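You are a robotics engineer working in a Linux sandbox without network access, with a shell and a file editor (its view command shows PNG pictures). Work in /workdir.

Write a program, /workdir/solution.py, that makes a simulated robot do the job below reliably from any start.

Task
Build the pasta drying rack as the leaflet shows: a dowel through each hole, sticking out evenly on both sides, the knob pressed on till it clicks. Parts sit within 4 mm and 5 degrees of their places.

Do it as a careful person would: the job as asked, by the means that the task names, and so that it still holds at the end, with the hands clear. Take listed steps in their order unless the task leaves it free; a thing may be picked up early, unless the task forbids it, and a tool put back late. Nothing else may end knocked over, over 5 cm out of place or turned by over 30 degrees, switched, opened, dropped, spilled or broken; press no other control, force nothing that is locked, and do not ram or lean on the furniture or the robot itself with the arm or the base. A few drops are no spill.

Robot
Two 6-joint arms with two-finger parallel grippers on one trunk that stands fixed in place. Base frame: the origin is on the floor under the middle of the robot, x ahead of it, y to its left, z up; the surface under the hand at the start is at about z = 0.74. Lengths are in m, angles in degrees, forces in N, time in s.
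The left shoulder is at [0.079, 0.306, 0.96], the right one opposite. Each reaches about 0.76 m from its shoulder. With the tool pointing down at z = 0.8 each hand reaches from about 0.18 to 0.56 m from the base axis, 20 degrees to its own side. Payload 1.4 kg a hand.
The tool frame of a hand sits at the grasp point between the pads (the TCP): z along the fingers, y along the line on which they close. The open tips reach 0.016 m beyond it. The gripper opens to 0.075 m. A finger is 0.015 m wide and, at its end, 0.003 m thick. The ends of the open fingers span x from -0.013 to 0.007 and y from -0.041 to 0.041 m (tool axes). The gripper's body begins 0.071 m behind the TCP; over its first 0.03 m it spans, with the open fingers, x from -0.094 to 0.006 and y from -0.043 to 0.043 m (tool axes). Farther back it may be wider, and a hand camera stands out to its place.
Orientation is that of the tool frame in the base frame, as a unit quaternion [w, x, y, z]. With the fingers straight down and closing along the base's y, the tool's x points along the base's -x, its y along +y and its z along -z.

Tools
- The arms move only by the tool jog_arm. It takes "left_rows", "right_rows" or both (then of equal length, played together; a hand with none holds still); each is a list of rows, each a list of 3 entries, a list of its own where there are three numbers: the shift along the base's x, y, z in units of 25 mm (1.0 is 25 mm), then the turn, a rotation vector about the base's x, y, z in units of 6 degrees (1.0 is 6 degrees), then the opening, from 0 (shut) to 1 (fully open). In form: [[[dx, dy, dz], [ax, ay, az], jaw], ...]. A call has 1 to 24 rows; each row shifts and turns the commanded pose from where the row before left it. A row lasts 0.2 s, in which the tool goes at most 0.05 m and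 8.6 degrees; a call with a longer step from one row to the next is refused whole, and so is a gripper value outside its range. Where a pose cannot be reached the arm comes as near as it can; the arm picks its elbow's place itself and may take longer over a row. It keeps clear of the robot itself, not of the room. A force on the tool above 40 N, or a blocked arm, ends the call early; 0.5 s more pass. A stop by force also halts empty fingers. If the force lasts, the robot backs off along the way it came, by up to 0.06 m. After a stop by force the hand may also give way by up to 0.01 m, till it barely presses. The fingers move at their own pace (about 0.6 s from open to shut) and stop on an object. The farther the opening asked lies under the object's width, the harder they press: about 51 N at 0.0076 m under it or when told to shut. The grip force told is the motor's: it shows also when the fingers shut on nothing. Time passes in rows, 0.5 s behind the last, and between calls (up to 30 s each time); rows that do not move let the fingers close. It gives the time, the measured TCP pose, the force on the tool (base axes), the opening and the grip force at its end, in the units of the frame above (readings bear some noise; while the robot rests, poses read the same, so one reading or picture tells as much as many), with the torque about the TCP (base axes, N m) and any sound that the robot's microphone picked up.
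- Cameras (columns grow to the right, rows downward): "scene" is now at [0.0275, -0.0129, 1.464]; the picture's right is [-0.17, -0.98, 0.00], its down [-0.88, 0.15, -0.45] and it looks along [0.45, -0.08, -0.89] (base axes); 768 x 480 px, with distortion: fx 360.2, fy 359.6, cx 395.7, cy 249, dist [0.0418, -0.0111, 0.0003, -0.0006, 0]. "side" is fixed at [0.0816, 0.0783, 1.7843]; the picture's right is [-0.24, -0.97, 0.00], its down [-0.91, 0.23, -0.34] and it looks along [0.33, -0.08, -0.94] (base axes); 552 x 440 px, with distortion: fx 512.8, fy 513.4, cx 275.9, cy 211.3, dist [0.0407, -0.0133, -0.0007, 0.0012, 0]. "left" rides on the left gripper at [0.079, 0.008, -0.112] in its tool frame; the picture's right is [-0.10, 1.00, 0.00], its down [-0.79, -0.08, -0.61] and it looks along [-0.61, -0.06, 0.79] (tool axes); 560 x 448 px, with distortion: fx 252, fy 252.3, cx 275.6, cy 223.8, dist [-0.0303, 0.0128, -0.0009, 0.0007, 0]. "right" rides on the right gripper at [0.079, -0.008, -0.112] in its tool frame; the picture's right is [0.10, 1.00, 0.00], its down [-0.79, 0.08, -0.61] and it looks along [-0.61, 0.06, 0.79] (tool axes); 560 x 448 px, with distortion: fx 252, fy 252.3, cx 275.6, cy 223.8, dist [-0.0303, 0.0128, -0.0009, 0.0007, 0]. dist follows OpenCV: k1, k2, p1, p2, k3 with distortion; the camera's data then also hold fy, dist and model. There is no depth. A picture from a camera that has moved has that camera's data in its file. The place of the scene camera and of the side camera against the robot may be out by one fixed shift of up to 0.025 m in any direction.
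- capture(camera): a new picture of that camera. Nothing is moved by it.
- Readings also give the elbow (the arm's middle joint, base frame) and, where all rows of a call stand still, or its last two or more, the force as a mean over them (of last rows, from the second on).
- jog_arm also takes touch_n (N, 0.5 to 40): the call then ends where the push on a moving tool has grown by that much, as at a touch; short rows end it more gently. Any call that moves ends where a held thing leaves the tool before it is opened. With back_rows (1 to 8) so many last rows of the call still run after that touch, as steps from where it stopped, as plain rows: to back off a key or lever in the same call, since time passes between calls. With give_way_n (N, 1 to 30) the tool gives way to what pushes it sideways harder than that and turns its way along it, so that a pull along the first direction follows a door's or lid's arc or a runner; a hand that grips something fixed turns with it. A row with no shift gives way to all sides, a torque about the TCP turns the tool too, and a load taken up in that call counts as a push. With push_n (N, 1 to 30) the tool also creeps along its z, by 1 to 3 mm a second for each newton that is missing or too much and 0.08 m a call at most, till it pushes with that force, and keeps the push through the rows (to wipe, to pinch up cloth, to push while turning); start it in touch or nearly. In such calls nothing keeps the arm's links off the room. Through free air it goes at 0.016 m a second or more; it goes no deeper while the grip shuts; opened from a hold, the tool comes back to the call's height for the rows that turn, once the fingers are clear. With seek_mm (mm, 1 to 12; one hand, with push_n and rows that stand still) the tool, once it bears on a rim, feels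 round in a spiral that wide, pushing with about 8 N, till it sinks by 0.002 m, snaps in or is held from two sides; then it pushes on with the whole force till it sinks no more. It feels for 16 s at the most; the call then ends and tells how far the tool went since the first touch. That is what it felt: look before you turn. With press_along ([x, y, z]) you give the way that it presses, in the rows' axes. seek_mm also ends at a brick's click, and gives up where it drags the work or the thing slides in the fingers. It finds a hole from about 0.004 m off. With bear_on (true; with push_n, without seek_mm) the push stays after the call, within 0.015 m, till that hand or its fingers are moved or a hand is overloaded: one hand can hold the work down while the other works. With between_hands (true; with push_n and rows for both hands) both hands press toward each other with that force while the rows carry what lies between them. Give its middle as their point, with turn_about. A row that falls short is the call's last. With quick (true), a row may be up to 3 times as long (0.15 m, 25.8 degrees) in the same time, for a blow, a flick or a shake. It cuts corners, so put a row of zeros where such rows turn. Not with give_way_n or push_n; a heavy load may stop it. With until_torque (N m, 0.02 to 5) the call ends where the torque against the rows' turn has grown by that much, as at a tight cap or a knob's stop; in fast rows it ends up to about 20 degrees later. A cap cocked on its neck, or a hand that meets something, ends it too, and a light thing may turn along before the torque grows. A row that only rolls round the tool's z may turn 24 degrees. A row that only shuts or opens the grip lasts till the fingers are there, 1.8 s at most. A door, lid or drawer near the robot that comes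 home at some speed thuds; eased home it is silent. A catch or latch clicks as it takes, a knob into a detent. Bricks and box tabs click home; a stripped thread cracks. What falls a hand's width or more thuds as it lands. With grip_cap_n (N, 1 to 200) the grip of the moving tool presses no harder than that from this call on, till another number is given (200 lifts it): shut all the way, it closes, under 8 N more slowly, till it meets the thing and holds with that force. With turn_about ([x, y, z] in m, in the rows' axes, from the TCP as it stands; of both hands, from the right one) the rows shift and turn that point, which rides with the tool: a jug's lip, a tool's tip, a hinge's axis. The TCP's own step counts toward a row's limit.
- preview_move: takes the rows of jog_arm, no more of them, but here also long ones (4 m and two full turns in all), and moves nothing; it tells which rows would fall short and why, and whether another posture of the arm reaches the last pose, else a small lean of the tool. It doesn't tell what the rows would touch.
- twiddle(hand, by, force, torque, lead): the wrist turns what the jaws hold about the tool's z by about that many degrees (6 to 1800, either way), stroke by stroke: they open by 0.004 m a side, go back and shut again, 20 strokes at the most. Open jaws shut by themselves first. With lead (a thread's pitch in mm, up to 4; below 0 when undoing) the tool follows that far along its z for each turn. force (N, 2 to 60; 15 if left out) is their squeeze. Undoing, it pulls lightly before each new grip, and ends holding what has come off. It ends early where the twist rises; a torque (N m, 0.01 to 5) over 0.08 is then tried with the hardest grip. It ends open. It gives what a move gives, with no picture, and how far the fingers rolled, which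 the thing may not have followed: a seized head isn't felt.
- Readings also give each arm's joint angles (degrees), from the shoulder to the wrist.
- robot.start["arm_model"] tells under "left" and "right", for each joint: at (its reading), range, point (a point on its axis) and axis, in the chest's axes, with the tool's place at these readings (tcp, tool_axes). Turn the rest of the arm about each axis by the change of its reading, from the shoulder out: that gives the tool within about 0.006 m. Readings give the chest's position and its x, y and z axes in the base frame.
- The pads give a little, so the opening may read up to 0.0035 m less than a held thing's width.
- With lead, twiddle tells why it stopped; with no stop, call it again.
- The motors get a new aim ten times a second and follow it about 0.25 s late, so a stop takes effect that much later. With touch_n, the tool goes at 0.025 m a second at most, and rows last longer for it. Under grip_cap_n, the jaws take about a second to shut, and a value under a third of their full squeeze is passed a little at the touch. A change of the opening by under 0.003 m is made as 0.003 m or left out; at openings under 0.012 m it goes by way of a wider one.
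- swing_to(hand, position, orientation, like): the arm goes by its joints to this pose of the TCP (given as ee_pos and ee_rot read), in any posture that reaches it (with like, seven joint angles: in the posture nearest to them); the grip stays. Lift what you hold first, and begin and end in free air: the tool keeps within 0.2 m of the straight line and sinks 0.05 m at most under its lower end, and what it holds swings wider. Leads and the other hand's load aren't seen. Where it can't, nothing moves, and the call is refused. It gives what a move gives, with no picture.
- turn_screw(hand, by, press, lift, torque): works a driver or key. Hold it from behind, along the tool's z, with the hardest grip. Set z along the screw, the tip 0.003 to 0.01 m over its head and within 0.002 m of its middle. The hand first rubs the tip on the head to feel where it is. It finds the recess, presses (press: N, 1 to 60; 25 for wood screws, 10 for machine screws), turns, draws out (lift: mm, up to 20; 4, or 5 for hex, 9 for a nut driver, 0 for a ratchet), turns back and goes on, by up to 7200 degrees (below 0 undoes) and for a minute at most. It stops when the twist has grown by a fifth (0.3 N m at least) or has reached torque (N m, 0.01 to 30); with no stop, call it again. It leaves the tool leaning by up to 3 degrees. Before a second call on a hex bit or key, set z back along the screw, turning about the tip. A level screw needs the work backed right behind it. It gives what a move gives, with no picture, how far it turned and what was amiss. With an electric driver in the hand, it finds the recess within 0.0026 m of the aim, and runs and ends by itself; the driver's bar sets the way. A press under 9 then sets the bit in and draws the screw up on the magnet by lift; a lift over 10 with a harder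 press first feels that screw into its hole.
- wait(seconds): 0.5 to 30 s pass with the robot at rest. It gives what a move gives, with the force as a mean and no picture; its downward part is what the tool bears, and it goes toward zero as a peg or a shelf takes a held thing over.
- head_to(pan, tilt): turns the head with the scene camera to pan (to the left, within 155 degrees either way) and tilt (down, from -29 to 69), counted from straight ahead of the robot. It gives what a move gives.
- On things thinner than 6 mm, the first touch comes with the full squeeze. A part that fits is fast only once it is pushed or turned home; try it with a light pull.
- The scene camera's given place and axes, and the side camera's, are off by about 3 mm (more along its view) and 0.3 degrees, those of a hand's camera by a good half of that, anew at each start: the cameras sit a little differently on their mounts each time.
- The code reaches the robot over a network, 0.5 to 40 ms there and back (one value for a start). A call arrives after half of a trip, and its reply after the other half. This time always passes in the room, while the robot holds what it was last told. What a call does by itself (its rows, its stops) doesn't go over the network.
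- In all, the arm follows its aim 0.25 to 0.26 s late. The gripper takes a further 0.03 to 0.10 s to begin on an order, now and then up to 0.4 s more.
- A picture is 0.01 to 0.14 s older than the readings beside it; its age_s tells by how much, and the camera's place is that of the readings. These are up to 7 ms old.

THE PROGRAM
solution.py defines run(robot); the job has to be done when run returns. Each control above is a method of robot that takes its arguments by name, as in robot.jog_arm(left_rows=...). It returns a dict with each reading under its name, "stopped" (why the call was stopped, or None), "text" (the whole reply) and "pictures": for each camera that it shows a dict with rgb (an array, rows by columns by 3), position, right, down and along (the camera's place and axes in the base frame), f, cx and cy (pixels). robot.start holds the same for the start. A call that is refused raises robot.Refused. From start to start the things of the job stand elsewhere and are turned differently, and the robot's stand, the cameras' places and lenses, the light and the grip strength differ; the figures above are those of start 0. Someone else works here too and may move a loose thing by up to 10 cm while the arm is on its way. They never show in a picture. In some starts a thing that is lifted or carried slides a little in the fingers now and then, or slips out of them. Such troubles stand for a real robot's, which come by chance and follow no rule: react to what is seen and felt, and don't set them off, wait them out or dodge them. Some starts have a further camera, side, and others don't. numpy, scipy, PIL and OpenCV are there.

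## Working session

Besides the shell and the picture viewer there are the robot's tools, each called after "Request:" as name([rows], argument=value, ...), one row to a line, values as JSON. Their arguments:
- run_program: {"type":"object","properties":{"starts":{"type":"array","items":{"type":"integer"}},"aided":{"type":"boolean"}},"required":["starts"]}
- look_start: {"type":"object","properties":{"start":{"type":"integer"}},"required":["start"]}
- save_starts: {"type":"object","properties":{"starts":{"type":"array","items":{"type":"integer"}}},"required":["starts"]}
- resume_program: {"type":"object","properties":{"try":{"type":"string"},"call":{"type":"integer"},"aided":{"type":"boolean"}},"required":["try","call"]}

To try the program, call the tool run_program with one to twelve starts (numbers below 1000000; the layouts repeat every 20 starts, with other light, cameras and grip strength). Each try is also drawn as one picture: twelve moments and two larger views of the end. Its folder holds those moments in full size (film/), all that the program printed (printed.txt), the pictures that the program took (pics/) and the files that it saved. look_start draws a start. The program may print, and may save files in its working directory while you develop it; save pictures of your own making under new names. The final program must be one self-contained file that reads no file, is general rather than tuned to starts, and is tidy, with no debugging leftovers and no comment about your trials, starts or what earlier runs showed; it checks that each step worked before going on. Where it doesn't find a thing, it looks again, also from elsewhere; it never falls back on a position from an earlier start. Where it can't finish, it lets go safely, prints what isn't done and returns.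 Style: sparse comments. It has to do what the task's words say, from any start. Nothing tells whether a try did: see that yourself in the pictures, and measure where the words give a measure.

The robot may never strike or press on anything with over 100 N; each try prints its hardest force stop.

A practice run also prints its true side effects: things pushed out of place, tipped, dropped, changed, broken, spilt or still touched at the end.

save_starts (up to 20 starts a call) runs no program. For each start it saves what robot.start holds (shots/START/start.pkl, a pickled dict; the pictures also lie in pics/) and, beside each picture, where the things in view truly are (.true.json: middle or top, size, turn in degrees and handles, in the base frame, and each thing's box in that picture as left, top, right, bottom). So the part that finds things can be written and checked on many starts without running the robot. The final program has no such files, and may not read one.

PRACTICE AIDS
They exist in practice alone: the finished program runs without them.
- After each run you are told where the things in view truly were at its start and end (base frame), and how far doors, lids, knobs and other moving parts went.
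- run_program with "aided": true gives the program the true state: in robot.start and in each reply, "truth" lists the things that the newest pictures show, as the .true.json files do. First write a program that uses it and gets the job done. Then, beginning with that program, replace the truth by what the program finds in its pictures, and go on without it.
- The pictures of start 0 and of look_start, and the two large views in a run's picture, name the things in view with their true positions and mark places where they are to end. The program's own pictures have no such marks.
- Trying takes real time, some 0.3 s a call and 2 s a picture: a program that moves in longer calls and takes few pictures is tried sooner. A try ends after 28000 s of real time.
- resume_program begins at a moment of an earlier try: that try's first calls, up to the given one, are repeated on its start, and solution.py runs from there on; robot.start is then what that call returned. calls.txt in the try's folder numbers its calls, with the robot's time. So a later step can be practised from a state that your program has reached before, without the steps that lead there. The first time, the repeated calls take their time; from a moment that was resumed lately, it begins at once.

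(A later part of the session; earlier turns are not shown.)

Request:
run_program(starts=[70,71,72,73,74,75,76,77,78,79], aided=true)

```text
start 70: the program ran to its end; ended at 194 s after 120 calls; force stops 0; side effects: none; picture: runs/064_start70/film.png
truly, at the start (base frame, m): rack foot middle [0.456, -0.109, 0.755], turned -94.0 degrees; rack post middle [0.487, 0.031, 0.754], turned -91.0 degrees; long dowel middle [0.424, 0.222, 0.757], turned 12.0 degrees; long dowel middle [0.433, 0.183, 0.757], turned 12.0 degrees; long dowel middle [0.481, -0.302, 0.757], turned -9.0 degrees; long dowel middle [0.475, -0.342, 0.757], turned -9.0 degrees; long dowel middle [0.441, 0.144, 0.757], turned 12.0 degrees; long dowel middle [0.449, 0.106, 0.757], turned 12.0 degrees; long dowel middle [0.469, -0.381, 0.757], turned -9.0 degrees; long dowel middle [0.462, -0.42, 0.757], turned -9.0 degrees; red knob middle [0.581, -0.126, 0.756], turned -94.0 degrees; gingerbread man middle [0.345, 0.468, 0.778], turned -90.0 degrees; short peppermint stick middle [0.37, 0.412, 0.769], turned -90.0 degrees; fir tree cookie middle [0.395, 0.468, 0.779], turned -90.0 degrees; short peppermint stick middle [0.42, 0.412, 0.769], turned -90.0 degrees; cookie rack middle [0.395, 0.45, 0.747], turned -90.0 degrees
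truly, at the end (base frame, m): rack foot middle [0.429, -0.119, 0.755], turned -136.0 degrees; rack post middle [0.407, 0.021, 0.754], turned 178.0 degrees; long dowel middle [0.424, 0.222, 0.757], turned 12.0 degrees; long dowel middle [0.433, 0.183, 0.757], turned 12.0 degrees; long dowel middle [0.481, -0.302, 0.757], turned -9.0 degrees; long dowel middle [0.475, -0.342, 0.757], turned -9.0 degrees; long dowel middle [0.441, 0.144, 0.757], turned 12.0 degrees; long dowel middle [0.449, 0.106, 0.757], turned 12.0 degrees; long dowel middle [0.469, -0.381, 0.757], turned -9.0 degrees; long dowel middle [0.462, -0.42, 0.757], turned -9.0 degrees; red knob middle [0.581, -0.126, 0.756], turned -94.0 degrees; gingerbread man middle [0.345, 0.468, 0.778], turned -90.0 degrees; short peppermint stick middle [0.37, 0.412, 0.769], turned -90.0 degrees; fir tree cookie middle [0.395, 0.468, 0.779], turned -90.0 degrees; cookie rack middle [0.395, 0.45, 0.747], turned -90.0 degrees; short peppermint stick middle [0.42, 0.412, 0.769], turned -90.0 degrees
Trying again because the post slipped out of the left hand.
Trying again because the post cannot be brought to its place.
Trying again because the post cannot be brought to its place.
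Trying again because the post cannot be brought to its place.
Stopped because the post cannot be brought to its place. Not done: the post is not in the foot; hole 1 has no dowel; hole 2 has no dowel; hole 3 has no dowel; hole 4 has no dowel; hole 5 has no dowel; hole 6 has no dowel; hole 7 has no dowel; hole 8 has no dowel; the knob is not on.

start 71: the program ran to its end; ended at 1641 s after 1392 calls; force stops 0; side effects: none; picture: runs/064_start71/film.png
truly, at the start (base frame, m): rack foot middle [0.305, -0.155, 0.755], turned 22.0 degrees; rack post middle [0.343, -0.019, 0.754], turned -89.0 degrees; long dowel middle [0.377, 0.172, 0.757], turned 2.0 degrees; long dowel middle [0.378, 0.132, 0.757], turned 2.0 degrees; long dowel middle [0.371, -0.354, 0.757], turned -13.0 degrees; long dowel middle [0.362, -0.393, 0.757], turned -13.0 degrees; long dowel middle [0.379, 0.092, 0.757], turned 2.0 degrees; long dowel middle [0.381, 0.053, 0.757], turned 2.0 degrees; long dowel middle [0.354, -0.432, 0.757], turned -13.0 degrees; long dowel middle [0.345, -0.47, 0.757], turned -13.0 degrees; red knob middle [0.446, -0.279, 0.756], turned 130.0 degrees; dowel rest middle [0.379, 0.112, 0.748], turned -88.0 degrees; dowel rest middle [0.358, -0.412, 0.748], turned -103.0 degrees; long peppermint stick middle [0.465, 0.246, 0.758], turned -90.0 degrees; short peppermint stick middle [0.27, 0.362, 0.769], turned -90.0 degrees; short peppermint stick middle [0.32, 0.362, 0.769], turned -90.0 degrees
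truly, at the end (base frame, m): rack foot middle [0.357, -0.168, 0.755], turned 45.0 degrees; rack post middle [0.357, -0.167, 0.889], turned -135.0 degrees; long dowel middle [0.358, -0.167, 0.976], turned 46.0 degrees; long dowel middle [0.359, -0.166, 0.928], turned 45.0 degrees; long dowel middle [0.365, -0.174, 0.856], turned -44.0 degrees; long dowel middle [0.363, -0.172, 0.904], turned -45.0 degrees; long dowel middle [0.358, -0.167, 0.88], turned 45.0 degrees; long dowel middle [0.358, -0.167, 0.832], turned 45.0 degrees; long dowel middle [0.354, -0.164, 0.952], turned -46.0 degrees; long dowel middle [0.358, -0.168, 1.0], turned -46.0 degrees; red knob middle [0.415, -0.335, 0.756], turned -106.0 degrees; gingerbread man middle [0.245, 0.418, 0.778], turned -90.0 degrees; fir tree cookie middle [0.295, 0.418, 0.779], turned -90.0 degrees; surfboard cookie middle [0.345, 0.418, 0.783], turned -90.0 degrees; short peppermint stick middle [0.27, 0.362, 0.769], turned -90.0 degrees; cookie rack middle [0.295, 0.4, 0.747], turned -90.0 degrees
Trying again because the foot slipped out of the right hand.
Trying again because the post slipped out of the left hand.
Trying again because the knob slipped out of the right hand.
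Trying again because the knob cannot be brought to its place.
Trying again because the knob cannot be brought to its place.
Trying again because the dowel slipped out of the left hand.
Trying again because the dowel slipped out of the right hand.
Trying again because the knob is not where it was.
Trying again because the knob would not go in.
Trying again because the knob would not go in.
Trying again because the knob would not go in.
Stopped because the knob would not go in. Not done: the knob is not on.

start 72: the program ran to its end; ended at 310 s after 191 calls; force stops 0; side effects: none; picture: runs/064_start72/film.png
truly, at the start (base frame, m): rack foot middle [0.462, 0.045, 0.755], turned 157.0 degrees; rack post middle [0.363, 0.175, 0.754], turned -90.0 degrees; long dowel middle [0.425, 0.377, 0.757], turned 3.0 degrees; long dowel middle [0.427, 0.337, 0.757], turned 3.0 degrees; long dowel middle [0.398, -0.174, 0.757], turned -1.0 degrees; long dowel middle [0.397, -0.214, 0.757], turned -1.0 degrees; long dowel middle [0.429, 0.297, 0.757], turned 3.0 degrees; long dowel middle [0.432, 0.258, 0.757], turned 3.0 degrees; long dowel middle [0.396, -0.254, 0.757], turned -1.0 degrees; long dowel middle [0.396, -0.293, 0.757], turned -1.0 degrees; red knob middle [0.312, -0.045, 0.756], turned 155.0 degrees; dowel rest middle [0.397, -0.234, 0.748], turned -91.0 degrees; dowel rest middle [0.428, 0.318, 0.748], turned -87.0 degrees; leaflet middle [0.694, 0.04, 0.873], turned -90.0 degrees
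truly, at the end (base frame, m): rack foot middle [0.417, 0.023, 0.755], turned -136.0 degrees; rack post middle [0.417, 0.023, 0.889], turned -136.0 degrees; long dowel middle [0.425, 0.377, 0.757], turned 3.0 degrees; long dowel middle [0.427, 0.337, 0.757], turned 3.0 degrees; long dowel middle [0.398, -0.174, 0.757], turned -1.0 degrees; long dowel middle [0.397, -0.214, 0.757], turned -1.0 degrees; long dowel middle [0.429, 0.297, 0.757], turned 3.0 degrees; long dowel middle [0.432, 0.258, 0.757], turned 3.0 degrees; long dowel middle [0.396, -0.254, 0.757], turned -1.0 degrees; long dowel middle [0.396, -0.293, 0.757], turned -1.0 degrees; red knob middle [0.304, 0.028, 0.756], turned 7.0 degrees; short peppermint stick middle [0.32, 0.562, 0.769], turned -90.0 degrees; gingerbread man middle [0.295, 0.618, 0.778], turned -90.0 degrees; short peppermint stick middle [0.37, 0.562, 0.769], turned -90.0 degrees; fir tree cookie middle [0.345, 0.618, 0.779], turned -90.0 degrees; cookie rack middle [0.345, 0.6, 0.747], turned -90.0 degrees
Trying again because the knob slipped out of the right hand.
Trying again because the knob cannot be brought to its place.
Trying again because the knob cannot be brought to its place.
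Trying again because the knob cannot be brought to its place.
Stopped because the knob cannot be brought to its place. Not done: hole 1 has no dowel; hole 2 has no dowel; hole 3 has no dowel; hole 4 has no dowel; hole 5 has no dowel; hole 6 has no dowel; hole 7 has no dowel; hole 8 has no dowel; the knob is not on.

start 73: the program ran to its end; ended at 1406 s after 1188 calls; force stops 0; side effects: none; picture: runs/064_start73/film.png
truly, at the start (base frame, m): rack foot middle [0.456, -0.011, 0.755], turned -90.0 degrees; rack post middle [0.38, 0.123, 0.754], turned -94.0 degrees; long dowel middle [0.392, 0.325, 0.757], turned 0.0 degrees; long dowel middle [0.392, 0.285, 0.757], turned 0.0 degrees; long dowel middle [0.452, -0.205, 0.757], turned 6.0 degrees; long dowel middle [0.457, -0.244, 0.757], turned 6.0 degrees; long dowel middle [0.393, 0.245, 0.757], turned 0.0 degrees; long dowel middle [0.393, 0.206, 0.757], turned 0.0 degrees; long dowel middle [0.461, -0.284, 0.757], turned 6.0 degrees; long dowel middle [0.465, -0.323, 0.757], turned 6.0 degrees; red knob middle [0.355, -0.06, 0.756], turned 93.0 degrees; dowel rest middle [0.392, 0.266, 0.748], turned -90.0 degrees; dowel rest middle [0.459, -0.264, 0.748], turned -84.0 degrees; long peppermint stick middle [0.515, 0.396, 0.758], turned -90.0 degrees; leaflet middle [0.681, 0.053, 0.873], turned -91.0 degrees; short peppermint stick middle [0.32, 0.512, 0.769], turned -90.0 degrees
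truly, at the end (base frame, m): rack foot middle [0.4, -0.028, 0.755], turned -136.0 degrees; rack post middle [0.4, -0.029, 0.889], turned -136.0 degrees; long dowel middle [0.401, -0.027, 0.976], turned 44.0 degrees; long dowel middle [0.402, -0.027, 0.928], turned 44.0 degrees; long dowel middle [0.399, -0.028, 0.856], turned -46.0 degrees; long dowel middle [0.4, -0.029, 0.904], turned -46.0 degrees; long dowel middle [0.399, -0.029, 0.88], turned 43.0 degrees; long dowel middle [0.399, -0.029, 0.832], turned 44.0 degrees; long dowel middle [0.398, -0.028, 0.952], turned -46.0 degrees; long dowel middle [0.401, -0.03, 1.0], turned 134.0 degrees; red knob middle [0.361, -0.187, 0.756], turned -29.0 degrees; gingerbread man middle [0.295, 0.568, 0.778], turned -90.0 degrees; short peppermint stick middle [0.32, 0.512, 0.769], turned -90.0 degrees; fir tree cookie middle [0.345, 0.568, 0.779], turned -90.0 degrees; short peppermint stick middle [0.37, 0.512, 0.769], turned -90.0 degrees; cookie rack middle [0.345, 0.55, 0.747], turned -90.0 degrees
Trying again because the knob slipped out of the left hand.
Trying again because the knob did not click.
Trying again because the knob did not click.
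Trying again because the knob would not go in.
Trying again because the knob would not go in.
Stopped because the right arm was stopped: stopped in row 4 (right hand): the arm was blocked; the commanded pose is now the measured one. Not done: the knob is not on.

start 74: the program ran to its end; ended at 341 s after 195 calls; force stops 0; side effects: none; picture: runs/064_start74/film.png
truly, at the start (base frame, m): rack foot middle [0.375, -0.06, 0.755], turned 166.0 degrees; rack post middle [0.293, 0.068, 0.754], turned -90.0 degrees; long dowel middle [0.34, 0.275, 0.757], turned 0.0 degrees; long dowel middle [0.34, 0.235, 0.757], turned 0.0 degrees; long dowel middle [0.334, -0.263, 0.757], turned -9.0 degrees; long dowel middle [0.328, -0.302, 0.757], turned -9.0 degrees; long dowel middle [0.34, 0.195, 0.757], turned 0.0 degrees; long dowel middle [0.34, 0.156, 0.757], turned 0.0 degrees; long dowel middle [0.322, -0.342, 0.757], turned -9.0 degrees; long dowel middle [0.316, -0.38, 0.757], turned -9.0 degrees; red knob middle [0.233, 0.0, 0.756], turned -2.0 degrees; dowel rest middle [0.34, 0.216, 0.748], turned -90.0 degrees; dowel rest middle [0.325, -0.321, 0.748], turned -99.0 degrees; leaflet middle [0.594, -0.06, 0.873], turned -90.0 degrees; long peppermint stick middle [0.415, 0.346, 0.758], turned -90.0 degrees; gingerbread roof middle [0.415, 0.431, 0.755], turned -90.0 degrees
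truly, at the end (base frame, m): rack foot middle [0.304, -0.084, 0.755], turned -134.0 degrees; rack post middle [0.304, -0.084, 0.889], turned -134.0 degrees; long dowel middle [0.34, 0.275, 0.757], turned 0.0 degrees; long dowel middle [0.34, 0.235, 0.757], turned 0.0 degrees; long dowel middle [0.334, -0.263, 0.757], turned -9.0 degrees; long dowel middle [0.328, -0.302, 0.757], turned -9.0 degrees; long dowel middle [0.34, 0.195, 0.757], turned 0.0 degrees; long dowel middle [0.34, 0.156, 0.757], turned 0.0 degrees; long dowel middle [0.322, -0.342, 0.757], turned -9.0 degrees; long dowel middle [0.316, -0.38, 0.757], turned -9.0 degrees; red knob middle [0.144, 0.073, 0.756], turned -18.0 degrees; gingerbread man middle [0.195, 0.518, 0.778], turned -90.0 degrees; fir tree cookie middle [0.245, 0.518, 0.779], turned -90.0 degrees; short peppermint stick middle [0.22, 0.462, 0.769], turned -90.0 degrees; surfboard cookie middle [0.295, 0.518, 0.783], turned -90.0 degrees; short peppermint stick middle [0.27, 0.462, 0.769], turned -90.0 degrees
Trying again because the post slipped out of the left hand.
Trying again because the knob slipped out of the left hand.
Trying again because the left camera has no place to look from.
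Trying again because the left camera has no place to look from.
Trying again because the left camera has no place to look from.
Stopped because the left camera has no place to look from. Not done: hole 1 has no dowel; hole 2 has no dowel; hole 3 has no dowel; hole 4 has no dowel; hole 5 has no dowel; hole 6 has no dowel; hole 7 has no dowel; hole 8 has no dowel; the knob is not on.

start 75: the program ran to its end; ended at 1171 s after 935 calls; force stops 0; side effects: none; picture: runs/064_start75/film.png
truly, at the start (base frame, m): rack foot middle [0.399, -0.017, 0.755], turned -85.0 degrees; rack post middle [0.388, 0.113, 0.754], turned -88.0 degrees; long dowel middle [0.365, 0.318, 0.757], turned -1.0 degrees; long dowel middle [0.364, 0.278, 0.757], turned -1.0 degrees; long dowel middle [0.391, -0.213, 0.757], turned 6.0 degrees; long dowel middle [0.395, -0.253, 0.757], turned 6.0 degrees; long dowel middle [0.363, 0.238, 0.757], turned -1.0 degrees; long dowel middle [0.362, 0.199, 0.757], turned -1.0 degrees; long dowel middle [0.399, -0.293, 0.757], turned 6.0 degrees; long dowel middle [0.403, -0.332, 0.757], turned 6.0 degrees; red knob middle [0.533, -0.048, 0.756], turned 91.0 degrees; dowel rest middle [0.363, 0.258, 0.748], turned -91.0 degrees; dowel rest middle [0.397, -0.273, 0.748], turned -84.0 degrees; long peppermint stick middle [0.515, 0.396, 0.758], turned -90.0 degrees; leaflet middle [0.684, -0.04, 0.873], turned -92.0 degrees
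truly, at the end (base frame, m): rack foot middle [0.41, -0.036, 0.755], turned -135.0 degrees; rack post middle [0.41, -0.036, 0.889], turned -135.0 degrees; long dowel middle [0.409, -0.037, 0.975], turned 45.0 degrees; long dowel middle [0.409, -0.038, 0.927], turned 45.0 degrees; long dowel middle [0.41, -0.036, 0.855], turned -44.0 degrees; long dowel middle [0.411, -0.037, 0.903], turned -46.0 degrees; long dowel middle [0.409, -0.038, 0.879], turned 45.0 degrees; long dowel middle [0.41, -0.036, 0.831], turned 47.0 degrees; long dowel middle [0.411, -0.037, 0.951], turned -44.0 degrees; long dowel middle [0.41, -0.036, 0.999], turned -45.0 degrees; red knob middle [0.41, -0.036, 1.036], turned -52.0 degrees; gingerbread man middle [0.295, 0.568, 0.778], turned -90.0 degrees; short peppermint stick middle [0.32, 0.512, 0.769], turned -90.0 degrees; fir tree cookie middle [0.345, 0.568, 0.779], turned -90.0 degrees; short peppermint stick middle [0.37, 0.512, 0.769], turned -90.0 degrees; cookie rack middle [0.345, 0.55, 0.747], turned -90.0 degrees
Trying again because the knob slipped out of the right hand.
Trying again because the knob cannot be brought to its place.
Trying again because the knob cannot be brought to its place.

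start 76: the program ran to its end; ended at 336 s after 202 calls; force stops 0; side effects: none; picture: runs/064_start76/film.png
truly, at the start (base frame, m): rack foot middle [0.346, -0.127, 0.755], turned -90.0 degrees; rack post middle [0.341, 0.022, 0.754], turned -93.0 degrees; long dowel middle [0.322, 0.222, 0.757], turned 14.0 degrees; long dowel middle [0.331, 0.183, 0.757], turned 14.0 degrees; long dowel middle [0.335, -0.32, 0.757], turned 5.0 degrees; long dowel middle [0.339, -0.36, 0.757], turned 5.0 degrees; long dowel middle [0.34, 0.144, 0.757], turned 14.0 degrees; long dowel middle [0.349, 0.106, 0.757], turned 14.0 degrees; long dowel middle [0.342, -0.4, 0.757], turned 5.0 degrees; long dowel middle [0.345, -0.438, 0.757], turned 5.0 degrees; red knob middle [0.246, -0.215, 0.756], turned 169.0 degrees; dowel rest middle [0.34, -0.379, 0.748], turned -85.0 degrees; dowel rest middle [0.335, 0.164, 0.748], turned -76.0 degrees; leaflet middle [0.617, -0.102, 0.873], turned -90.0 degrees; long peppermint stick middle [0.465, 0.296, 0.758], turned -90.0 degrees; short peppermint stick middle [0.27, 0.412, 0.769], turned -90.0 degrees
truly, at the end (base frame, m): rack foot middle [0.343, -0.131, 0.755], turned -135.0 degrees; rack post middle [0.343, -0.131, 0.889], turned -135.0 degrees; long dowel middle [0.322, 0.222, 0.757], turned 14.0 degrees; long dowel middle [0.331, 0.183, 0.757], turned 14.0 degrees; long dowel middle [0.335, -0.32, 0.757], turned 5.0 degrees; long dowel middle [0.339, -0.36, 0.757], turned 5.0 degrees; long dowel middle [0.34, 0.144, 0.757], turned 14.0 degrees; long dowel middle [0.349, 0.106, 0.757], turned 14.0 degrees; long dowel middle [0.342, -0.4, 0.757], turned 5.0 degrees; long dowel middle [0.345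, -0.438, 0.757], turned 5.0 degrees; red knob middle [0.007, -0.221, 0.061], turned -9.0 degrees; gingerbread man middle [0.245, 0.468, 0.778], turned -90.0 degrees; fir tree cookie middle [0.295, 0.468, 0.779], turned -90.0 degrees; short peppermint stick middle [0.27, 0.412, 0.769], turned -90.0 degrees; surfboard cookie middle [0.345, 0.468, 0.783], turned -90.0 degrees; short peppermint stick middle [0.32, 0.412, 0.769], turned -90.0 degrees
Trying again because the post slipped out of the left hand.
Trying again because the knob slipped out of the right hand.
Trying again because the left camera has no place to look from.
Trying again because the left camera has no place to look from.
Trying again because the left camera has no place to look from.
Stopped because the left camera has no place to look from. Not done: hole 1 has no dowel; hole 2 has no dowel; hole 3 has no dowel; hole 4 has no dowel; hole 5 has no dowel; hole 6 has no dowel; hole 7 has no dowel; hole 8 has no dowel; the knob is not on.

start 77: the program ran to its end; ended at 170 s after 97 calls; force stops 0; side effects: none; picture: runs/064_start77/film.png
truly, at the start (base frame, m): rack foot middle [0.498, -0.033, 0.755], turned -9.0 degrees; rack post middle [0.464, 0.103, 0.754], turned -95.0 degrees; long dowel middle [0.467, 0.294, 0.757], turned -6.0 degrees; long dowel middle [0.463, 0.254, 0.757], turned -6.0 degrees; long dowel middle [0.474, -0.189, 0.757], turned -9.0 degrees; long dowel middle [0.468, -0.228, 0.757], turned -9.0 degrees; long dowel middle [0.459, 0.214, 0.757], turned -6.0 degrees; long dowel middle [0.455, 0.176, 0.757], turned -6.0 degrees; long dowel middle [0.462, -0.268, 0.757], turned -9.0 degrees; long dowel middle [0.456, -0.306, 0.757],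 turned -9.0 degrees; red knob middle [0.336, -0.06, 0.756], turned -98.0 degrees; short peppermint stick middle [0.37, 0.512, 0.769], turned -90.0 degrees; gingerbread man middle [0.345, 0.568, 0.778], turned -90.0 degrees; short peppermint stick middle [0.42, 0.512, 0.769], turned -90.0 degrees; fir tree cookie middle [0.395, 0.568, 0.779], turned -90.0 degrees; cookie rack middle [0.395, 0.55, 0.747], turned -90.0 degrees
truly, at the end (base frame, m): rack foot middle [0.481, -0.049, 0.755], turned 46.0 degrees; rack post middle [0.517, 0.028, 0.784], turned 69.0 degrees; long dowel middle [0.467, 0.294, 0.757], turned -6.0 degrees; long dowel middle [0.463, 0.254, 0.757], turned -6.0 degrees; long dowel middle [0.474, -0.189, 0.757], turned -9.0 degrees; long dowel middle [0.468, -0.228, 0.757], turned -9.0 degrees; long dowel middle [0.459, 0.214, 0.757], turned -6.0 degrees; long dowel middle [0.455, 0.176, 0.757], turned -6.0 degrees; long dowel middle [0.462, -0.268, 0.757], turned -9.0 degrees; long dowel middle [0.456, -0.306, 0.757], turned -9.0 degrees; red knob middle [0.336, -0.06, 0.756], turned -98.0 degrees; gingerbread man middle [0.345, 0.568, 0.778], turned -90.0 degrees; short peppermint stick middle [0.37, 0.512, 0.769], turned -90.0 degrees; fir tree cookie middle [0.395, 0.568, 0.779], turned -90.0 degrees; short peppermint stick middle [0.42, 0.512, 0.769], turned -90.0 degrees; cookie rack middle [0.395, 0.55, 0.747], turned -90.0 degrees
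Trying again because the post slipped out of the left hand.
Trying again because the post cannot be brought to its place.
Trying again because the post cannot be brought to its place.
Trying again because the post cannot be brought to its place.
Stopped because the post cannot be brought to its place. Not done: the post is not in the foot; hole 1 has no dowel; hole 2 has no dowel; hole 3 has no dowel; hole 4 has no dowel; hole 5 has no dowel; hole 6 has no dowel; hole 7 has no dowel; hole 8 has no dowel; the knob is not on.

start 78: the program ran to its end; ended at 1748 s after 1445 calls; force stops 0; side effects: none; picture: runs/064_start78/film.png
truly, at the start (base frame, m): rack foot middle [0.486, -0.009, 0.755], turned -74.0 degrees; rack post middle [0.443, 0.123, 0.754], turned -89.0 degrees; long dowel middle [0.456, 0.332, 0.757], turned 7.0 degrees; long dowel middle [0.461, 0.292, 0.757], turned 7.0 degrees; long dowel middle [0.467, -0.221, 0.757], turned -2.0 degrees; long dowel middle [0.465, -0.261, 0.757], turned -2.0 degrees; long dowel middle [0.465, 0.252, 0.757], turned 7.0 degrees; long dowel middle [0.47, 0.214, 0.757], turned 7.0 degrees; long dowel middle [0.464, -0.301, 0.757], turned -2.0 degrees; long dowel middle [0.462, -0.34, 0.757], turned -2.0 degrees; red knob middle [0.311, -0.118, 0.756], turned 91.0 degrees; short peppermint stick middle [0.37, 0.512, 0.769], turned -90.0 degrees; gingerbread man middle [0.345, 0.568, 0.778], turned -90.0 degrees; short peppermint stick middle [0.42, 0.512, 0.769], turned -90.0 degrees; fir tree cookie middle [0.395, 0.568, 0.779], turned -90.0 degrees; cookie rack middle [0.395, 0.55, 0.747], turned -90.0 degrees
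truly, at the end (base frame, m): rack foot middle [0.473, -0.027, 0.755], turned -137.0 degrees; rack post middle [0.474, -0.027, 0.889], turned -137.0 degrees; long dowel middle [0.475, -0.028, 0.999], turned -47.0 degrees; long dowel middle [0.473, -0.027, 0.951], turned -47.0 degrees; long dowel middle [0.473, -0.028, 0.831], turned 43.0 degrees; long dowel middle [0.475, -0.025, 0.879], turned 43.0 degrees; long dowel middle [0.475, -0.029, 0.903], turned -47.0 degrees; long dowel middle [0.474, -0.028, 0.855], turned -46.0 degrees; long dowel middle [0.473, -0.028, 0.927], turned 43.0 degrees; long dowel middle [0.472, -0.028, 0.975], turned 43.0 degrees; red knob middle [0.347, -0.168, 0.756], turned 93.0 degrees; gingerbread man middle [0.345, 0.568, 0.778], turned -90.0 degrees; short peppermint stick middle [0.37, 0.512, 0.769], turned -90.0 degrees; fir tree cookie middle [0.395, 0.568, 0.779], turned -90.0 degrees; short peppermint stick middle [0.42, 0.512, 0.769], turned -90.0 degrees; cookie rack middle [0.395, 0.55, 0.747], turned -90.0 degrees
Trying again because the knob slipped out of the left hand.
Trying again because the knob would not go in.
Trying again because the knob would not go in.
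Trying again because the knob would not go in.
Stopped because the knob sits askew in the right hand. Not done: the knob is not on.

start 79: the program ran to its end; ended at 334 s after 213 calls; force stops 0; side effects: none; picture: runs/064_start79/film.png
truly, at the start (base frame, m): rack foot middle [0.278, -0.066, 0.755], turned -80.0 degrees; rack post middle [0.31, 0.069, 0.754], turned -91.0 degrees; long dowel middle [0.314, 0.271, 0.757], turned 4.0 degrees; long dowel middle [0.317, 0.231, 0.757], turned 4.0 degrees; long dowel middle [0.314, -0.252, 0.757], turned 12.0 degrees; long dowel middle [0.323, -0.291, 0.757], turned 12.0 degrees; long dowel middle [0.32, 0.191, 0.757], turned 4.0 degrees; long dowel middle [0.322, 0.152, 0.757], turned 4.0 degrees; long dowel middle [0.331, -0.33, 0.757], turned 12.0 degrees; long dowel middle [0.339, -0.369, 0.757], turned 12.0 degrees; red knob middle [0.431, -0.122, 0.756], turned -34.0 degrees; dowel rest middle [0.318, 0.212, 0.748], turned -86.0 degrees; dowel rest middle [0.327, -0.31, 0.748], turned -78.0 degrees; leaflet middle [0.583, -0.103, 0.873], turned -90.0 degrees; long peppermint stick middle [0.415, 0.346, 0.758], turned -90.0 degrees
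truly, at the end (base frame, m): rack foot middle [0.315, -0.083, 0.755], turned -134.0 degrees; rack post middle [0.315, -0.083, 0.889], turned -134.0 degrees; long dowel middle [0.314, 0.271, 0.757], turned 4.0 degrees; long dowel middle [0.317, 0.231, 0.757], turned 4.0 degrees; long dowel middle [0.314, -0.252, 0.757], turned 12.0 degrees; long dowel middle [0.323, -0.291, 0.757], turned 12.0 degrees; long dowel middle [0.32, 0.191, 0.757], turned 4.0 degrees; long dowel middle [0.322, 0.152, 0.757], turned 4.0 degrees; long dowel middle [0.331, -0.33, 0.757], turned 12.0 degrees; long dowel middle [0.339, -0.369, 0.757], turned 12.0 degrees; red knob middle [0.454, -0.114, 0.756], turned 19.0 degrees; gingerbread man middle [0.195, 0.518, 0.778], turned -90.0 degrees; fir tree cookie middle [0.245, 0.518, 0.779], turned -90.0 degrees; short peppermint stick middle [0.22, 0.462, 0.769], turned -90.0 degrees; surfboard cookie middle [0.295, 0.518, 0.783], turned -90.0 degrees; short peppermint stick middle [0.27, 0.462, 0.769], turned -90.0 degrees
Trying again because the knob slipped out of the left hand.
Trying again because the knob cannot be brought to its place.
Trying again because the knob cannot be brought to its place.
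Trying again because the knob cannot be brought to its place.
Stopped because the knob cannot be brought to its place. Not done: hole 1 has no dowel; hole 2 has no dowel; hole 3 has no dowel; hole 4 has no dowel; hole 5 has no dowel; hole 6 has no dowel; hole 7 has no dowel; hole 8 has no dowel; the knob is not on.
```

```bash
cd /workdir; for d in runs/064*; do echo "== $(basename $d)"; grep -h "INJECT slip [kp]\|LIE\|TROUBLE\|TRUTH moved red\|TRUTH moved rack post\|put k\|pick k\|pick p" $d/log.txt | sed "s/'//g; s/, shift.*//; s/, back_off.*//" | cut -c1-150; done
```

```text
== 064_start70
  89.8  pick p left grasp 13 comfort 8 [356.3   47.21 754.33]
 113.5    TRUTH moved rack post [487.  31. 754.] -91.0 -> [430.  30. 754.] -91.0 @ pic 16
 147.9  pick p left grasp 10 comfort 16 [295.65  45.41 754.28]
 166.0 INJECT slip p [277.73  -0.23 825.94]
 168.6 TROUBLE the post slipped out of the left hand @ [set_post:1784, enter:1666, go:1049, play:940, feel:1185]
 176.9    TRUTH moved rack post [430.  30. 754.] -91.0 -> [407.  21. 754.] 178.0 @ pic 28
 176.9 TROUBLE the post cannot be brought to its place @ [set_post:1782, fetch:1576]
 184.5 TROUBLE the post cannot be brought to its place @ [set_post:1782, fetch:1576]
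 187.5 TROUBLE the post cannot be brought to its place @ [set_post:1782, fetch:1576]
 190.6 TROUBLE the post cannot be brought to its place @ [set_post:1782, fetch:1576]
== 064_start71
 121.5 TROUBLE the foot slipped out of the right hand @ [place_foot:1765, move:1689, put_down:1532, go:1049, play:940, feel:1185]
 157.3  pick p left grasp 1 comfort 18 [201.43 -16.78 754.37]
 176.9 INJECT slip p [ 262.1 -140.8  815.5]
 179.6 TROUBLE the post slipped out of the left hand @ [set_post:1784, enter:1666, go:1049, play:940, feel:1185]
 189.8    TRUTH moved rack post [343. -19. 754.] -89.0 -> [ 368. -312.  754.] 161.0 @ pic 26
 189.8    TRUTH moved red knob [ 446. -279.  756.] 130.0 -> [ 435. -301.  756.] 166.0 @ pic 26
 189.8  pick p right grasp 99 comfort 1 [ 235.95 -263.43  752.92]
 209.0    TRUTH moved red knob [ 435. -301.  756.] 166.0 -> [ 441. -288.  756.] 154.0 @ pic 29
 268.0  LIE 250 [ 441.87 -283.5   758.72] [(67, 154.0)]
 268.0  pick k right grasp 9 comfort 13 [ 441.87 -283.5   758.72]
 281.9 INJECT slip k [ 443.79 -278.59  801.99]
 284.4 TROUBLE the knob slipped out of the right hand @ [thread:1920, clear_knob:1771, right_knob:1740, move:1688, fetch:1575, pick:1526
 291.2    TRUTH moved red knob [ 441. -288.  756.] 154.0 -> [ 321. -322.  755.] -153.0 @ pic 50
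 312.4  LIE 290 [ 320.78 -316.25  756.5 ] [(79, -153.0)]
 312.4  pick k right grasp 8 comfort 2 [ 320.78 -316.25  756.5 ]
 326.9  put k [ 355.05 -303.08  756.  ]
 337.8    TRUTH moved red knob [ 321. -322.  755.] -153.0 -> [ 369. -322.  756.] 141.0 @ pic 63
 349.2  LIE 230 [ 368.89 -313.89  755.94] [(102, 141.0)]
 349.2 TROUBLE the knob cannot be brought to its place @ [thread:1920, clear_knob:1771, right_knob:1740, move:1688, fetch:1576]
 373.4  LIE 230 [ 370.2  -314.11  756.13] [(102, 141.0)]
 373.4 TROUBLE the knob cannot be brought to its place @ [thread:1920, clear_knob:1771, right_knob:1740, move:1688, fetch:1576]
 392.9  LIE 230 [ 370.46 -314.09  756.07] [(102, 141.0)]
 392.9  pick k right grasp 9 comfort 5 [ 370.46 -314.09  756.07]
 409.0  put k [ 370.05 -303.08  756.  ]
 418.0    TRUTH moved red knob [ 369. -322.  756.] 141.0 -> [ 372. -311.  755.] 168.0 @ pic 90
 432.9  LIE 250 [ 371.26 -303.35  755.99] [(102, 168.0)]
 432.9  pick k right grasp 8 comfort 9 [ 371.26 -303.35  755.99]
 447.0  put k [ 370.05 -303.08  756.  ]
 475.6  LIE 20 [ 368.46 -302.85  756.03] [(102, -61.0)]
 475.6  pick k right grasp 8 comfort 9 [ 368.46 -302.85  756.03]
 489.5  put k [ 370.05 -303.08  756.  ]
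 497.6    TRUTH moved red knob [ 372. -311.  755.] 168.0 -> [ 369. -309.  756.] -60.0 @ pic 116
 508.2  LIE 30 [ 367.31 -302.6   756.07] [(102, -60.0)]
 508.2  pick k right grasp 7 comfort 4 [ 367.31 -302.6   756.07]
 524.0  put k [ 370.05 -303.08  756.  ]
 536.7    TRUTH moved red knob [ 369. -309.  756.] -60.0 -> [ 414. -332.  756.] -96.0 @ pic 129
 559.4  LIE up [ 413.62 -325.37  755.7 ] [(159, -96.0)]
1000.7 TROUBLE the dowel slipped out of the left hand @ [thread:1921, fetch:1575, pick:1525
1107.1 TROUBLE the dowel slipped out of the right hand @ [thread:1921, fetch:1575, pick:1526
1210.4  pick k right grasp 7 comfort 18 [ 415.1  -322.47  755.61]
1216.5 TROUBLE the knob is not where it was @ [press_knob:1952, fetch:1575, pick:1524, grasp:1504, confirm:1482]
1233.1  LIE up [ 415.28 -322.89  760.1 ] [(159, -96.0)]
1233.1  pick k right grasp 7 comfort 18 [ 415.28 -322.89  760.1 ]
1335.8 TROUBLE the knob would not go in @ [press_knob:1954, enter:1677]
1425.7 TROUBLE the knob would not go in @ [press_knob:1954, enter:1677]
1518.6 TROUBLE the knob would not go in @ [press_knob:1954, enter:1677]
1616.2 TROUBLE the knob would not go in @ [press_knob:1954, enter:1677]
1616.2  put k [ 415.71 -323.62  759.42]
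1628.2    TRUTH moved red knob [ 414. -332.  756.] -96.0 -> [ 415. -335.  756.] -106.0 @ pic 553
== 064_start72
 117.0  pick p left grasp 22 comfort 16 [226.37 176.43 754.53]
 158.4  pick k right grasp 6 comfort 13 [317.62 -42.61 755.94]
 176.1 INJECT slip k [313.54 -41.54 788.44]
 178.6 TROUBLE the knob slipped out of the right hand @ [thread:1920, clear_knob:1777, move:1688, fetch:1575, pick:1526
 185.9    TRUTH moved red knob [312. -45. 756.] 155.0 -> [304.  28. 756.] 7.0 @ pic 32
 203.0  LIE 240 [308.8   29.15 754.43] [(130, 7.0)]
 203.0 TROUBLE the knob cannot be brought to its place @ [thread:1920, clear_knob:1771, right_knob:1740, move:1688, fetch:1576]
 238.7  LIE 250 [308.59  30.48 755.78] [(130, 7.0)]
 238.7 TROUBLE the knob cannot be brought to its place @ [thread:1920, clear_knob:1771, right_knob:1740, move:1688, fetch:1576]
 263.2  LIE 250 [308.69  30.15 756.2 ] [(130, 7.0)]
 263.2 TROUBLE the knob cannot be brought to its place @ [thread:1920, clear_knob:1771, right_knob:1740, move:1688, fetch:1576]
 299.1  LIE 250 [308.33  30.49 756.44] [(130, 7.0)]
 299.1 TROUBLE the knob cannot be brought to its place @ [thread:1920, clear_knob:1771, right_knob:1740, move:1688, fetch:1576]
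== 064_start73
  91.5  pick k left grasp 7 comfort 13 [351.44 -54.16 756.19]
 116.6 INJECT slip k [353.56 -52.71 790.88]
 119.0 TROUBLE the knob slipped out of the left hand @ [place_foot:1764, move:1688, fetch:1575, pick:1526
 128.0    TRUTH moved red knob [355. -60. 756.] 93.0 -> [ 358. -183.  756.] -7.0 @ pic 12
 146.2  LIE up [ 356.89 -178.13  753.78] [(102, -7.0)]
 181.7  pick p left grasp 8 comfort 16 [233.66 137.98 754.81]
 965.3  pick k right grasp 7 comfort 18 [ 357.2  -176.64  754.58]
1085.1 TROUBLE the knob did not click @ [press_knob:1967]
1143.0 TROUBLE the knob did not click @ [press_knob:1967]
1237.3 TROUBLE the knob would not go in @ [press_knob:1954, enter:1677]
1322.4 TROUBLE the knob would not go in @ [press_knob:1954, enter:1677]
1381.3 TROUBLE the right arm was stopped: stopped in row 4 (right hand): the arm was  @ [press_knob:1961, bear:988
1381.3  put k [ 357.65 -178.72  753.77]
1393.2    TRUTH moved red knob [ 358. -183.  756.] -7.0 -> [ 361. -187.  756.] -29.0 @ pic 464
== 064_start74
 123.9  pick p left grasp 21 comfort 18 [151.8   66.73 754.44]
 142.8 INJECT slip p [ 332.96 -125.92  825.53]
 145.5 TROUBLE the post slipped out of the left hand @ [set_post:1784, enter:1666, go:1049, play:940, feel:1185]
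 154.9    TRUTH moved rack post [293.  68. 754.] -90.0 -> [ 335. -206.  754.] -179.0 @ pic 21
 154.9  pick p right grasp 105 comfort 6 [ 190.16 -209.33  754.03]
 204.9  pick k left grasp 6 comfort 13 [230.15  -1.94 756.25]
 226.6 INJECT slip k [230.05   4.25 795.51]
 228.8 TROUBLE the knob slipped out of the left hand @ [thread:1920, clear_knob:1777, move:1688, fetch:1575, pick:1526
 236.2    TRUTH moved red knob [233.   0. 756.] -2.0 -> [144.  73. 756.] -18.0 @ pic 38
 241.8 TROUBLE the left camera has no place to look from @ [thread:1920, clear_knob:1771, right_knob:1734, knob_lie:1715, visit:1099]
 257.7 TROUBLE the left camera has no place to look from @ [thread:1920, clear_knob:1771, right_knob:1734, knob_lie:1715, visit:1099]
 276.2 TROUBLE the left camera has no place to look from @ [thread:1920, clear_knob:1771, right_knob:1734, knob_lie:1715, visit:1099]
 332.1 TROUBLE the left camera has no place to look from @ [thread:1920, clear_knob:1771, right_knob:1734, knob_lie:1715, visit:1099]
== 064_start75
 126.5  pick p left grasp 1 comfort 19 [256.12 107.02 754.45]
 178.4  pick k right grasp 6 comfort 13 [539.71 -51.54 756.13]
 198.3 INJECT slip k [536.49 -78.13 804.49]
 201.1 TROUBLE the knob slipped out of the right hand @ [thread:1920, clear_knob:1777, move:1688, fetch:1575, pick:1526
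 208.5    TRUTH moved red knob [533. -48. 756.] 91.0 -> [522.  -4. 756.] 170.0 @ pic 32
 234.4  LIE 240 [530.03  -7.88 754.47] [(101, 170.0)]
 234.4 TROUBLE the knob cannot be brought to its place @ [thread:1920, clear_knob:1771, right_knob:1740, move:1688, fetch:1576]
 265.8  LIE 240 [531.61  -8.3  753.67] [(101, 170.0)]
 265.8 TROUBLE the knob cannot be brought to its place @ [thread:1920, clear_knob:1771, right_knob:1740, move:1688, fetch:1576]
 296.6  LIE 240 [531.21  -7.43 754.01] [(101, 170.0)]
 296.6  pick k left grasp 9 comfort 1 [531.21  -7.43 754.01]
 321.4  put k [526.63  85.02 756.  ]
 336.8    TRUTH moved red knob [522.  -4. 756.] 170.0 -> [522.  91. 756.] -13.0 @ pic 60
 359.9  LIE 60 [529.05  85.67 755.97] [(102, -13.0)]
 359.9  pick k left grasp 9 comfort 12 [529.05  85.67 755.97]
 375.1  put k [526.63 100.02 756.  ]
 384.8    TRUTH moved red knob [522.  91. 756.] -13.0 -> [530. 103. 756.] -12.0 @ pic 73
 410.1  LIE 70 [536.52  98.66 755.95] [(102, -12.0)]
 410.1  pick k left grasp 7 comfort 3 [536.52  98.66 755.95]
 422.8  put k [541.63 100.02 756.  ]
 454.9  LIE up [539.26  99.82 755.73] [(0, -95.0)]
 974.5  pick k left grasp 7 comfort 18 [538.74  98.64 755.81]
== 064_start76
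 124.0  pick p left grasp 23 comfort 20 [189.    25.78 754.69]
 144.0 INJECT slip p [254.34  -6.82 809.08]
 147.0 TROUBLE the post slipped out of the left hand @ [set_post:1784, enter:1666, go:1049, play:940, feel:1185]
 155.7    TRUTH moved rack post [341.  22. 754.] -93.0 -> [388.  16. 754.] -105.0 @ pic 21
 155.7  pick p left grasp 17 comfort 15 [242.    48.96 750.99]
 211.4  pick k right grasp 4 comfort 13 [ 233.6  -220.35  755.95]
 232.9 INJECT slip k [ 267.2  -221.44  798.63]
 235.4 TROUBLE the knob slipped out of the right hand @ [thread:1920, clear_knob:1777, move:1688, fetch:1575, pick:1526
 242.1    TRUTH moved red knob [ 246. -215.  756.] 169.0 -> [   7. -221.   61.] -9.0 @ pic 39
 308.5 TROUBLE the left camera has no place to look from @ [thread:1920, clear_knob:1771, right_knob:1734, knob_lie:1715, visit:1099]
 318.6 TROUBLE the left camera has no place to look from @ [thread:1920, clear_knob:1771, right_knob:1734, knob_lie:1715, visit:1099]
 328.8 TROUBLE the left camera has no place to look from @ [thread:1920, clear_knob:1771, right_knob:1734, knob_lie:1715, visit:1099]
 332.4 TROUBLE the left camera has no place to look from @ [thread:1920, clear_knob:1771, right_knob:1734, knob_lie:1715, visit:1099]
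== 064_start77
 122.9  pick p left grasp 10 comfort 15 [319.12 113.45 754.53]
 142.9 INJECT slip p [412.55  68.89 832.79]
 145.5 TROUBLE the post slipped out of the left hand @ [set_post:1784, enter:1666, go:1049, play:940, feel:1185]
 153.6 TROUBLE the post cannot be brought to its place @ [set_post:1782, fetch:1576]
 161.3 TROUBLE the post cannot be brought to its place @ [set_post:1782, fetch:1576]
 164.2 TROUBLE the post cannot be brought to its place @ [set_post:1782, fetch:1576]
 167.2 TROUBLE the post cannot be brought to its place @ [set_post:1782, fetch:1576]
== 064_start78
 119.8  pick p left grasp 9 comfort 18 [301.78 128.04 754.27]
1195.8  pick k left grasp 7 comfort 18 [ 314.19 -110.61  755.43]
1222.3 INJECT slip k [ 313.57 -111.33  800.48]
1224.8 TROUBLE the knob slipped out of the left hand @ [press_knob:1952, fetch:1575, pick:1526
1238.0    TRUTH moved red knob [ 311. -118.  756.] 91.0 -> [ 347. -197.  756.] -150.0 @ pic 332
1247.5  LIE 150 [ 351.83 -188.46  755.64] [(102, -150.0)]
1247.5  pick k right grasp 6 comfort 10 [ 351.83 -188.46  755.64]
1264.0  put k [ 335.07 -188.2   756.  ]
1275.6    TRUTH moved red knob [ 347. -197.  756.] -150.0 -> [ 352. -159.  756.] 86.0 @ pic 345
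1298.1  LIE up [ 355.19 -151.37  755.7 ] [(180, 86.0)]
1298.1  pick k right grasp 7 comfort 18 [ 355.19 -151.37  755.7 ]
1412.9 TROUBLE the knob would not go in @ [press_knob:1954, enter:1677]
1496.7 TROUBLE the knob would not go in @ [press_knob:1954, enter:1677]
1505.3  put k [ 358.29 -148.31  755.77]
1519.5  pick k right grasp 7 comfort 18 [ 359.68 -145.79  755.84]
1626.7 TROUBLE the knob would not go in @ [press_knob:1954, enter:1677]
1637.3  put k [ 359.76 -152.75  755.78]
1649.5    TRUTH moved red knob [ 352. -159.  756.] 86.0 -> [ 351. -162.  756.] 91.0 @ pic 518
1649.5  pick k right grasp 7 comfort 18 [ 358.1  -152.87  755.71]
1722.2 TROUBLE the knob sits askew in the right hand @ [press_knob:1954, enter:1670, line_up:1645]
1722.2  put k [ 359.07 -150.31  755.72]
1736.9    TRUTH moved red knob [ 351. -162.  756.] 91.0 -> [ 347. -168.  756.] 93.0 @ pic 555
== 064_start79
 123.9  pick p left grasp 22 comfort 11 [167.06  73.87 754.49]
 177.4  pick k left grasp 4 comfort 13 [ 425.34 -123.4   756.04]
 204.6 INJECT slip k [ 418.05 -110.59  811.1 ]
 207.1 TROUBLE the knob slipped out of the left hand @ [thread:1920, clear_knob:1777, move:1688, fetch:1575, pick:1526
 215.9    TRUTH moved red knob [ 431. -122.  756.] -34.0 -> [ 454. -114.  756.] 19.0 @ pic 37
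 251.7  LIE 110 [ 449.36 -116.81  753.2 ] [(79, 19.0)]
 251.7 TROUBLE the knob cannot be brought to its place @ [thread:1920, clear_knob:1771, right_knob:1740, move:1688, fetch:1576]
 279.4  LIE 110 [ 448.65 -118.27  753.47] [(79, 19.0)]
 279.4 TROUBLE the knob cannot be brought to its place @ [thread:1920, clear_knob:1771, right_knob:1740, move:1688, fetch:1576]
 307.4  LIE 110 [ 448.77 -118.29  753.69] [(79, 19.0)]
 307.4 TROUBLE the knob cannot be brought to its place @ [thread:1920, clear_knob:1771, right_knob:1740, move:1688, fetch:1576]
 325.4  LIE 110 [ 446.79 -118.14  753.97] [(79, 19.0)]
 325.4 TROUBLE the knob cannot be brought to its place @ [thread:1920, clear_knob:1771, right_knob:1740, move:1688, fetch:1576]
```

```bash
cd /workdir; ls; ls dev src; wc -l src/*; cat dev/mk.sh
```

```text
__pycache__
dev
pics
runs
shots
solution.py
src
start0
v
dev:
an1.pkl
an1.py
an10.py
an11.py
an12.py
an13.py
an14.py
an15.py
an16.py
an17.py
an18.py
an19.py
an2.py
an20.py
an21.py
an22.py
an23.py
an24.py
an25.py
an26.py
an27.py
an28.py
an29.pkl
an29.py
an3.py
an30.py
an31.py
an32.py
an33.py
an34.py
an35.py
an36.py
an4.py
an40.py
an41.py
an42.py
an43.py
an44.py
an45.py
an46.py
an47.py
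an48.py
an49.py
an5.py
an50.py
an51.py
an52.py
an53.py
an54.py
an55.py
an6.py
b_vision_035.py
ck.py
col.py
collect.py
e18a.py
edit.py
end1.py
exp1.py
exp10.py
exp11.py
exp12.py
exp13.py
exp14.py
exp15.py
exp16.py
exp17.py
exp18.py
exp19.py
exp2.py
exp20.py
exp3.py
exp4.py
exp5.py
exp6.py
exp7.py
exp8.py
exp9.py
exp9b.py
exp_knob.py
expbase.py
fitknob.py
geo0.py
hook.py
kin0.py
lg.sh
lib1.py
lib2.py
lib2_old.py
lib2b.py
lib3.py
mk.sh
off.py
off2.py
rec.py
scan.sh
self.pkl
sh.py
slip.py
src_030
src_036
src_037
src_052
src_056
src_059
src_061
t1.py
t_kin.py
util.py
zoomknob.py

src:
a_kin.py
b_vision.py
c_find.py
d_arm.py
e_rig.py
f_job.py
  131 src/a_kin.py
  533 src/b_vision.py
   96 src/c_find.py
  339 src/d_arm.py
  244 src/e_rig.py
  684 src/f_job.py
 2027 total
#!/bin/bash
# mk.sh            -> final;  mk.sh 'G.stop=5; ...' -> with dev hook
cd /workdir; cat src/[a-f]_*.py > solution.py
if [ $# -gt 0 ]; then cat dev/hook.py >> solution.py; for l in "$@"; do if [ -f "dev/$l.py" ]; then cat dev/$l.py >> solution.py; else echo "$l" >> solution.py; fi; done; fi
python -m py_compile solution.py
```

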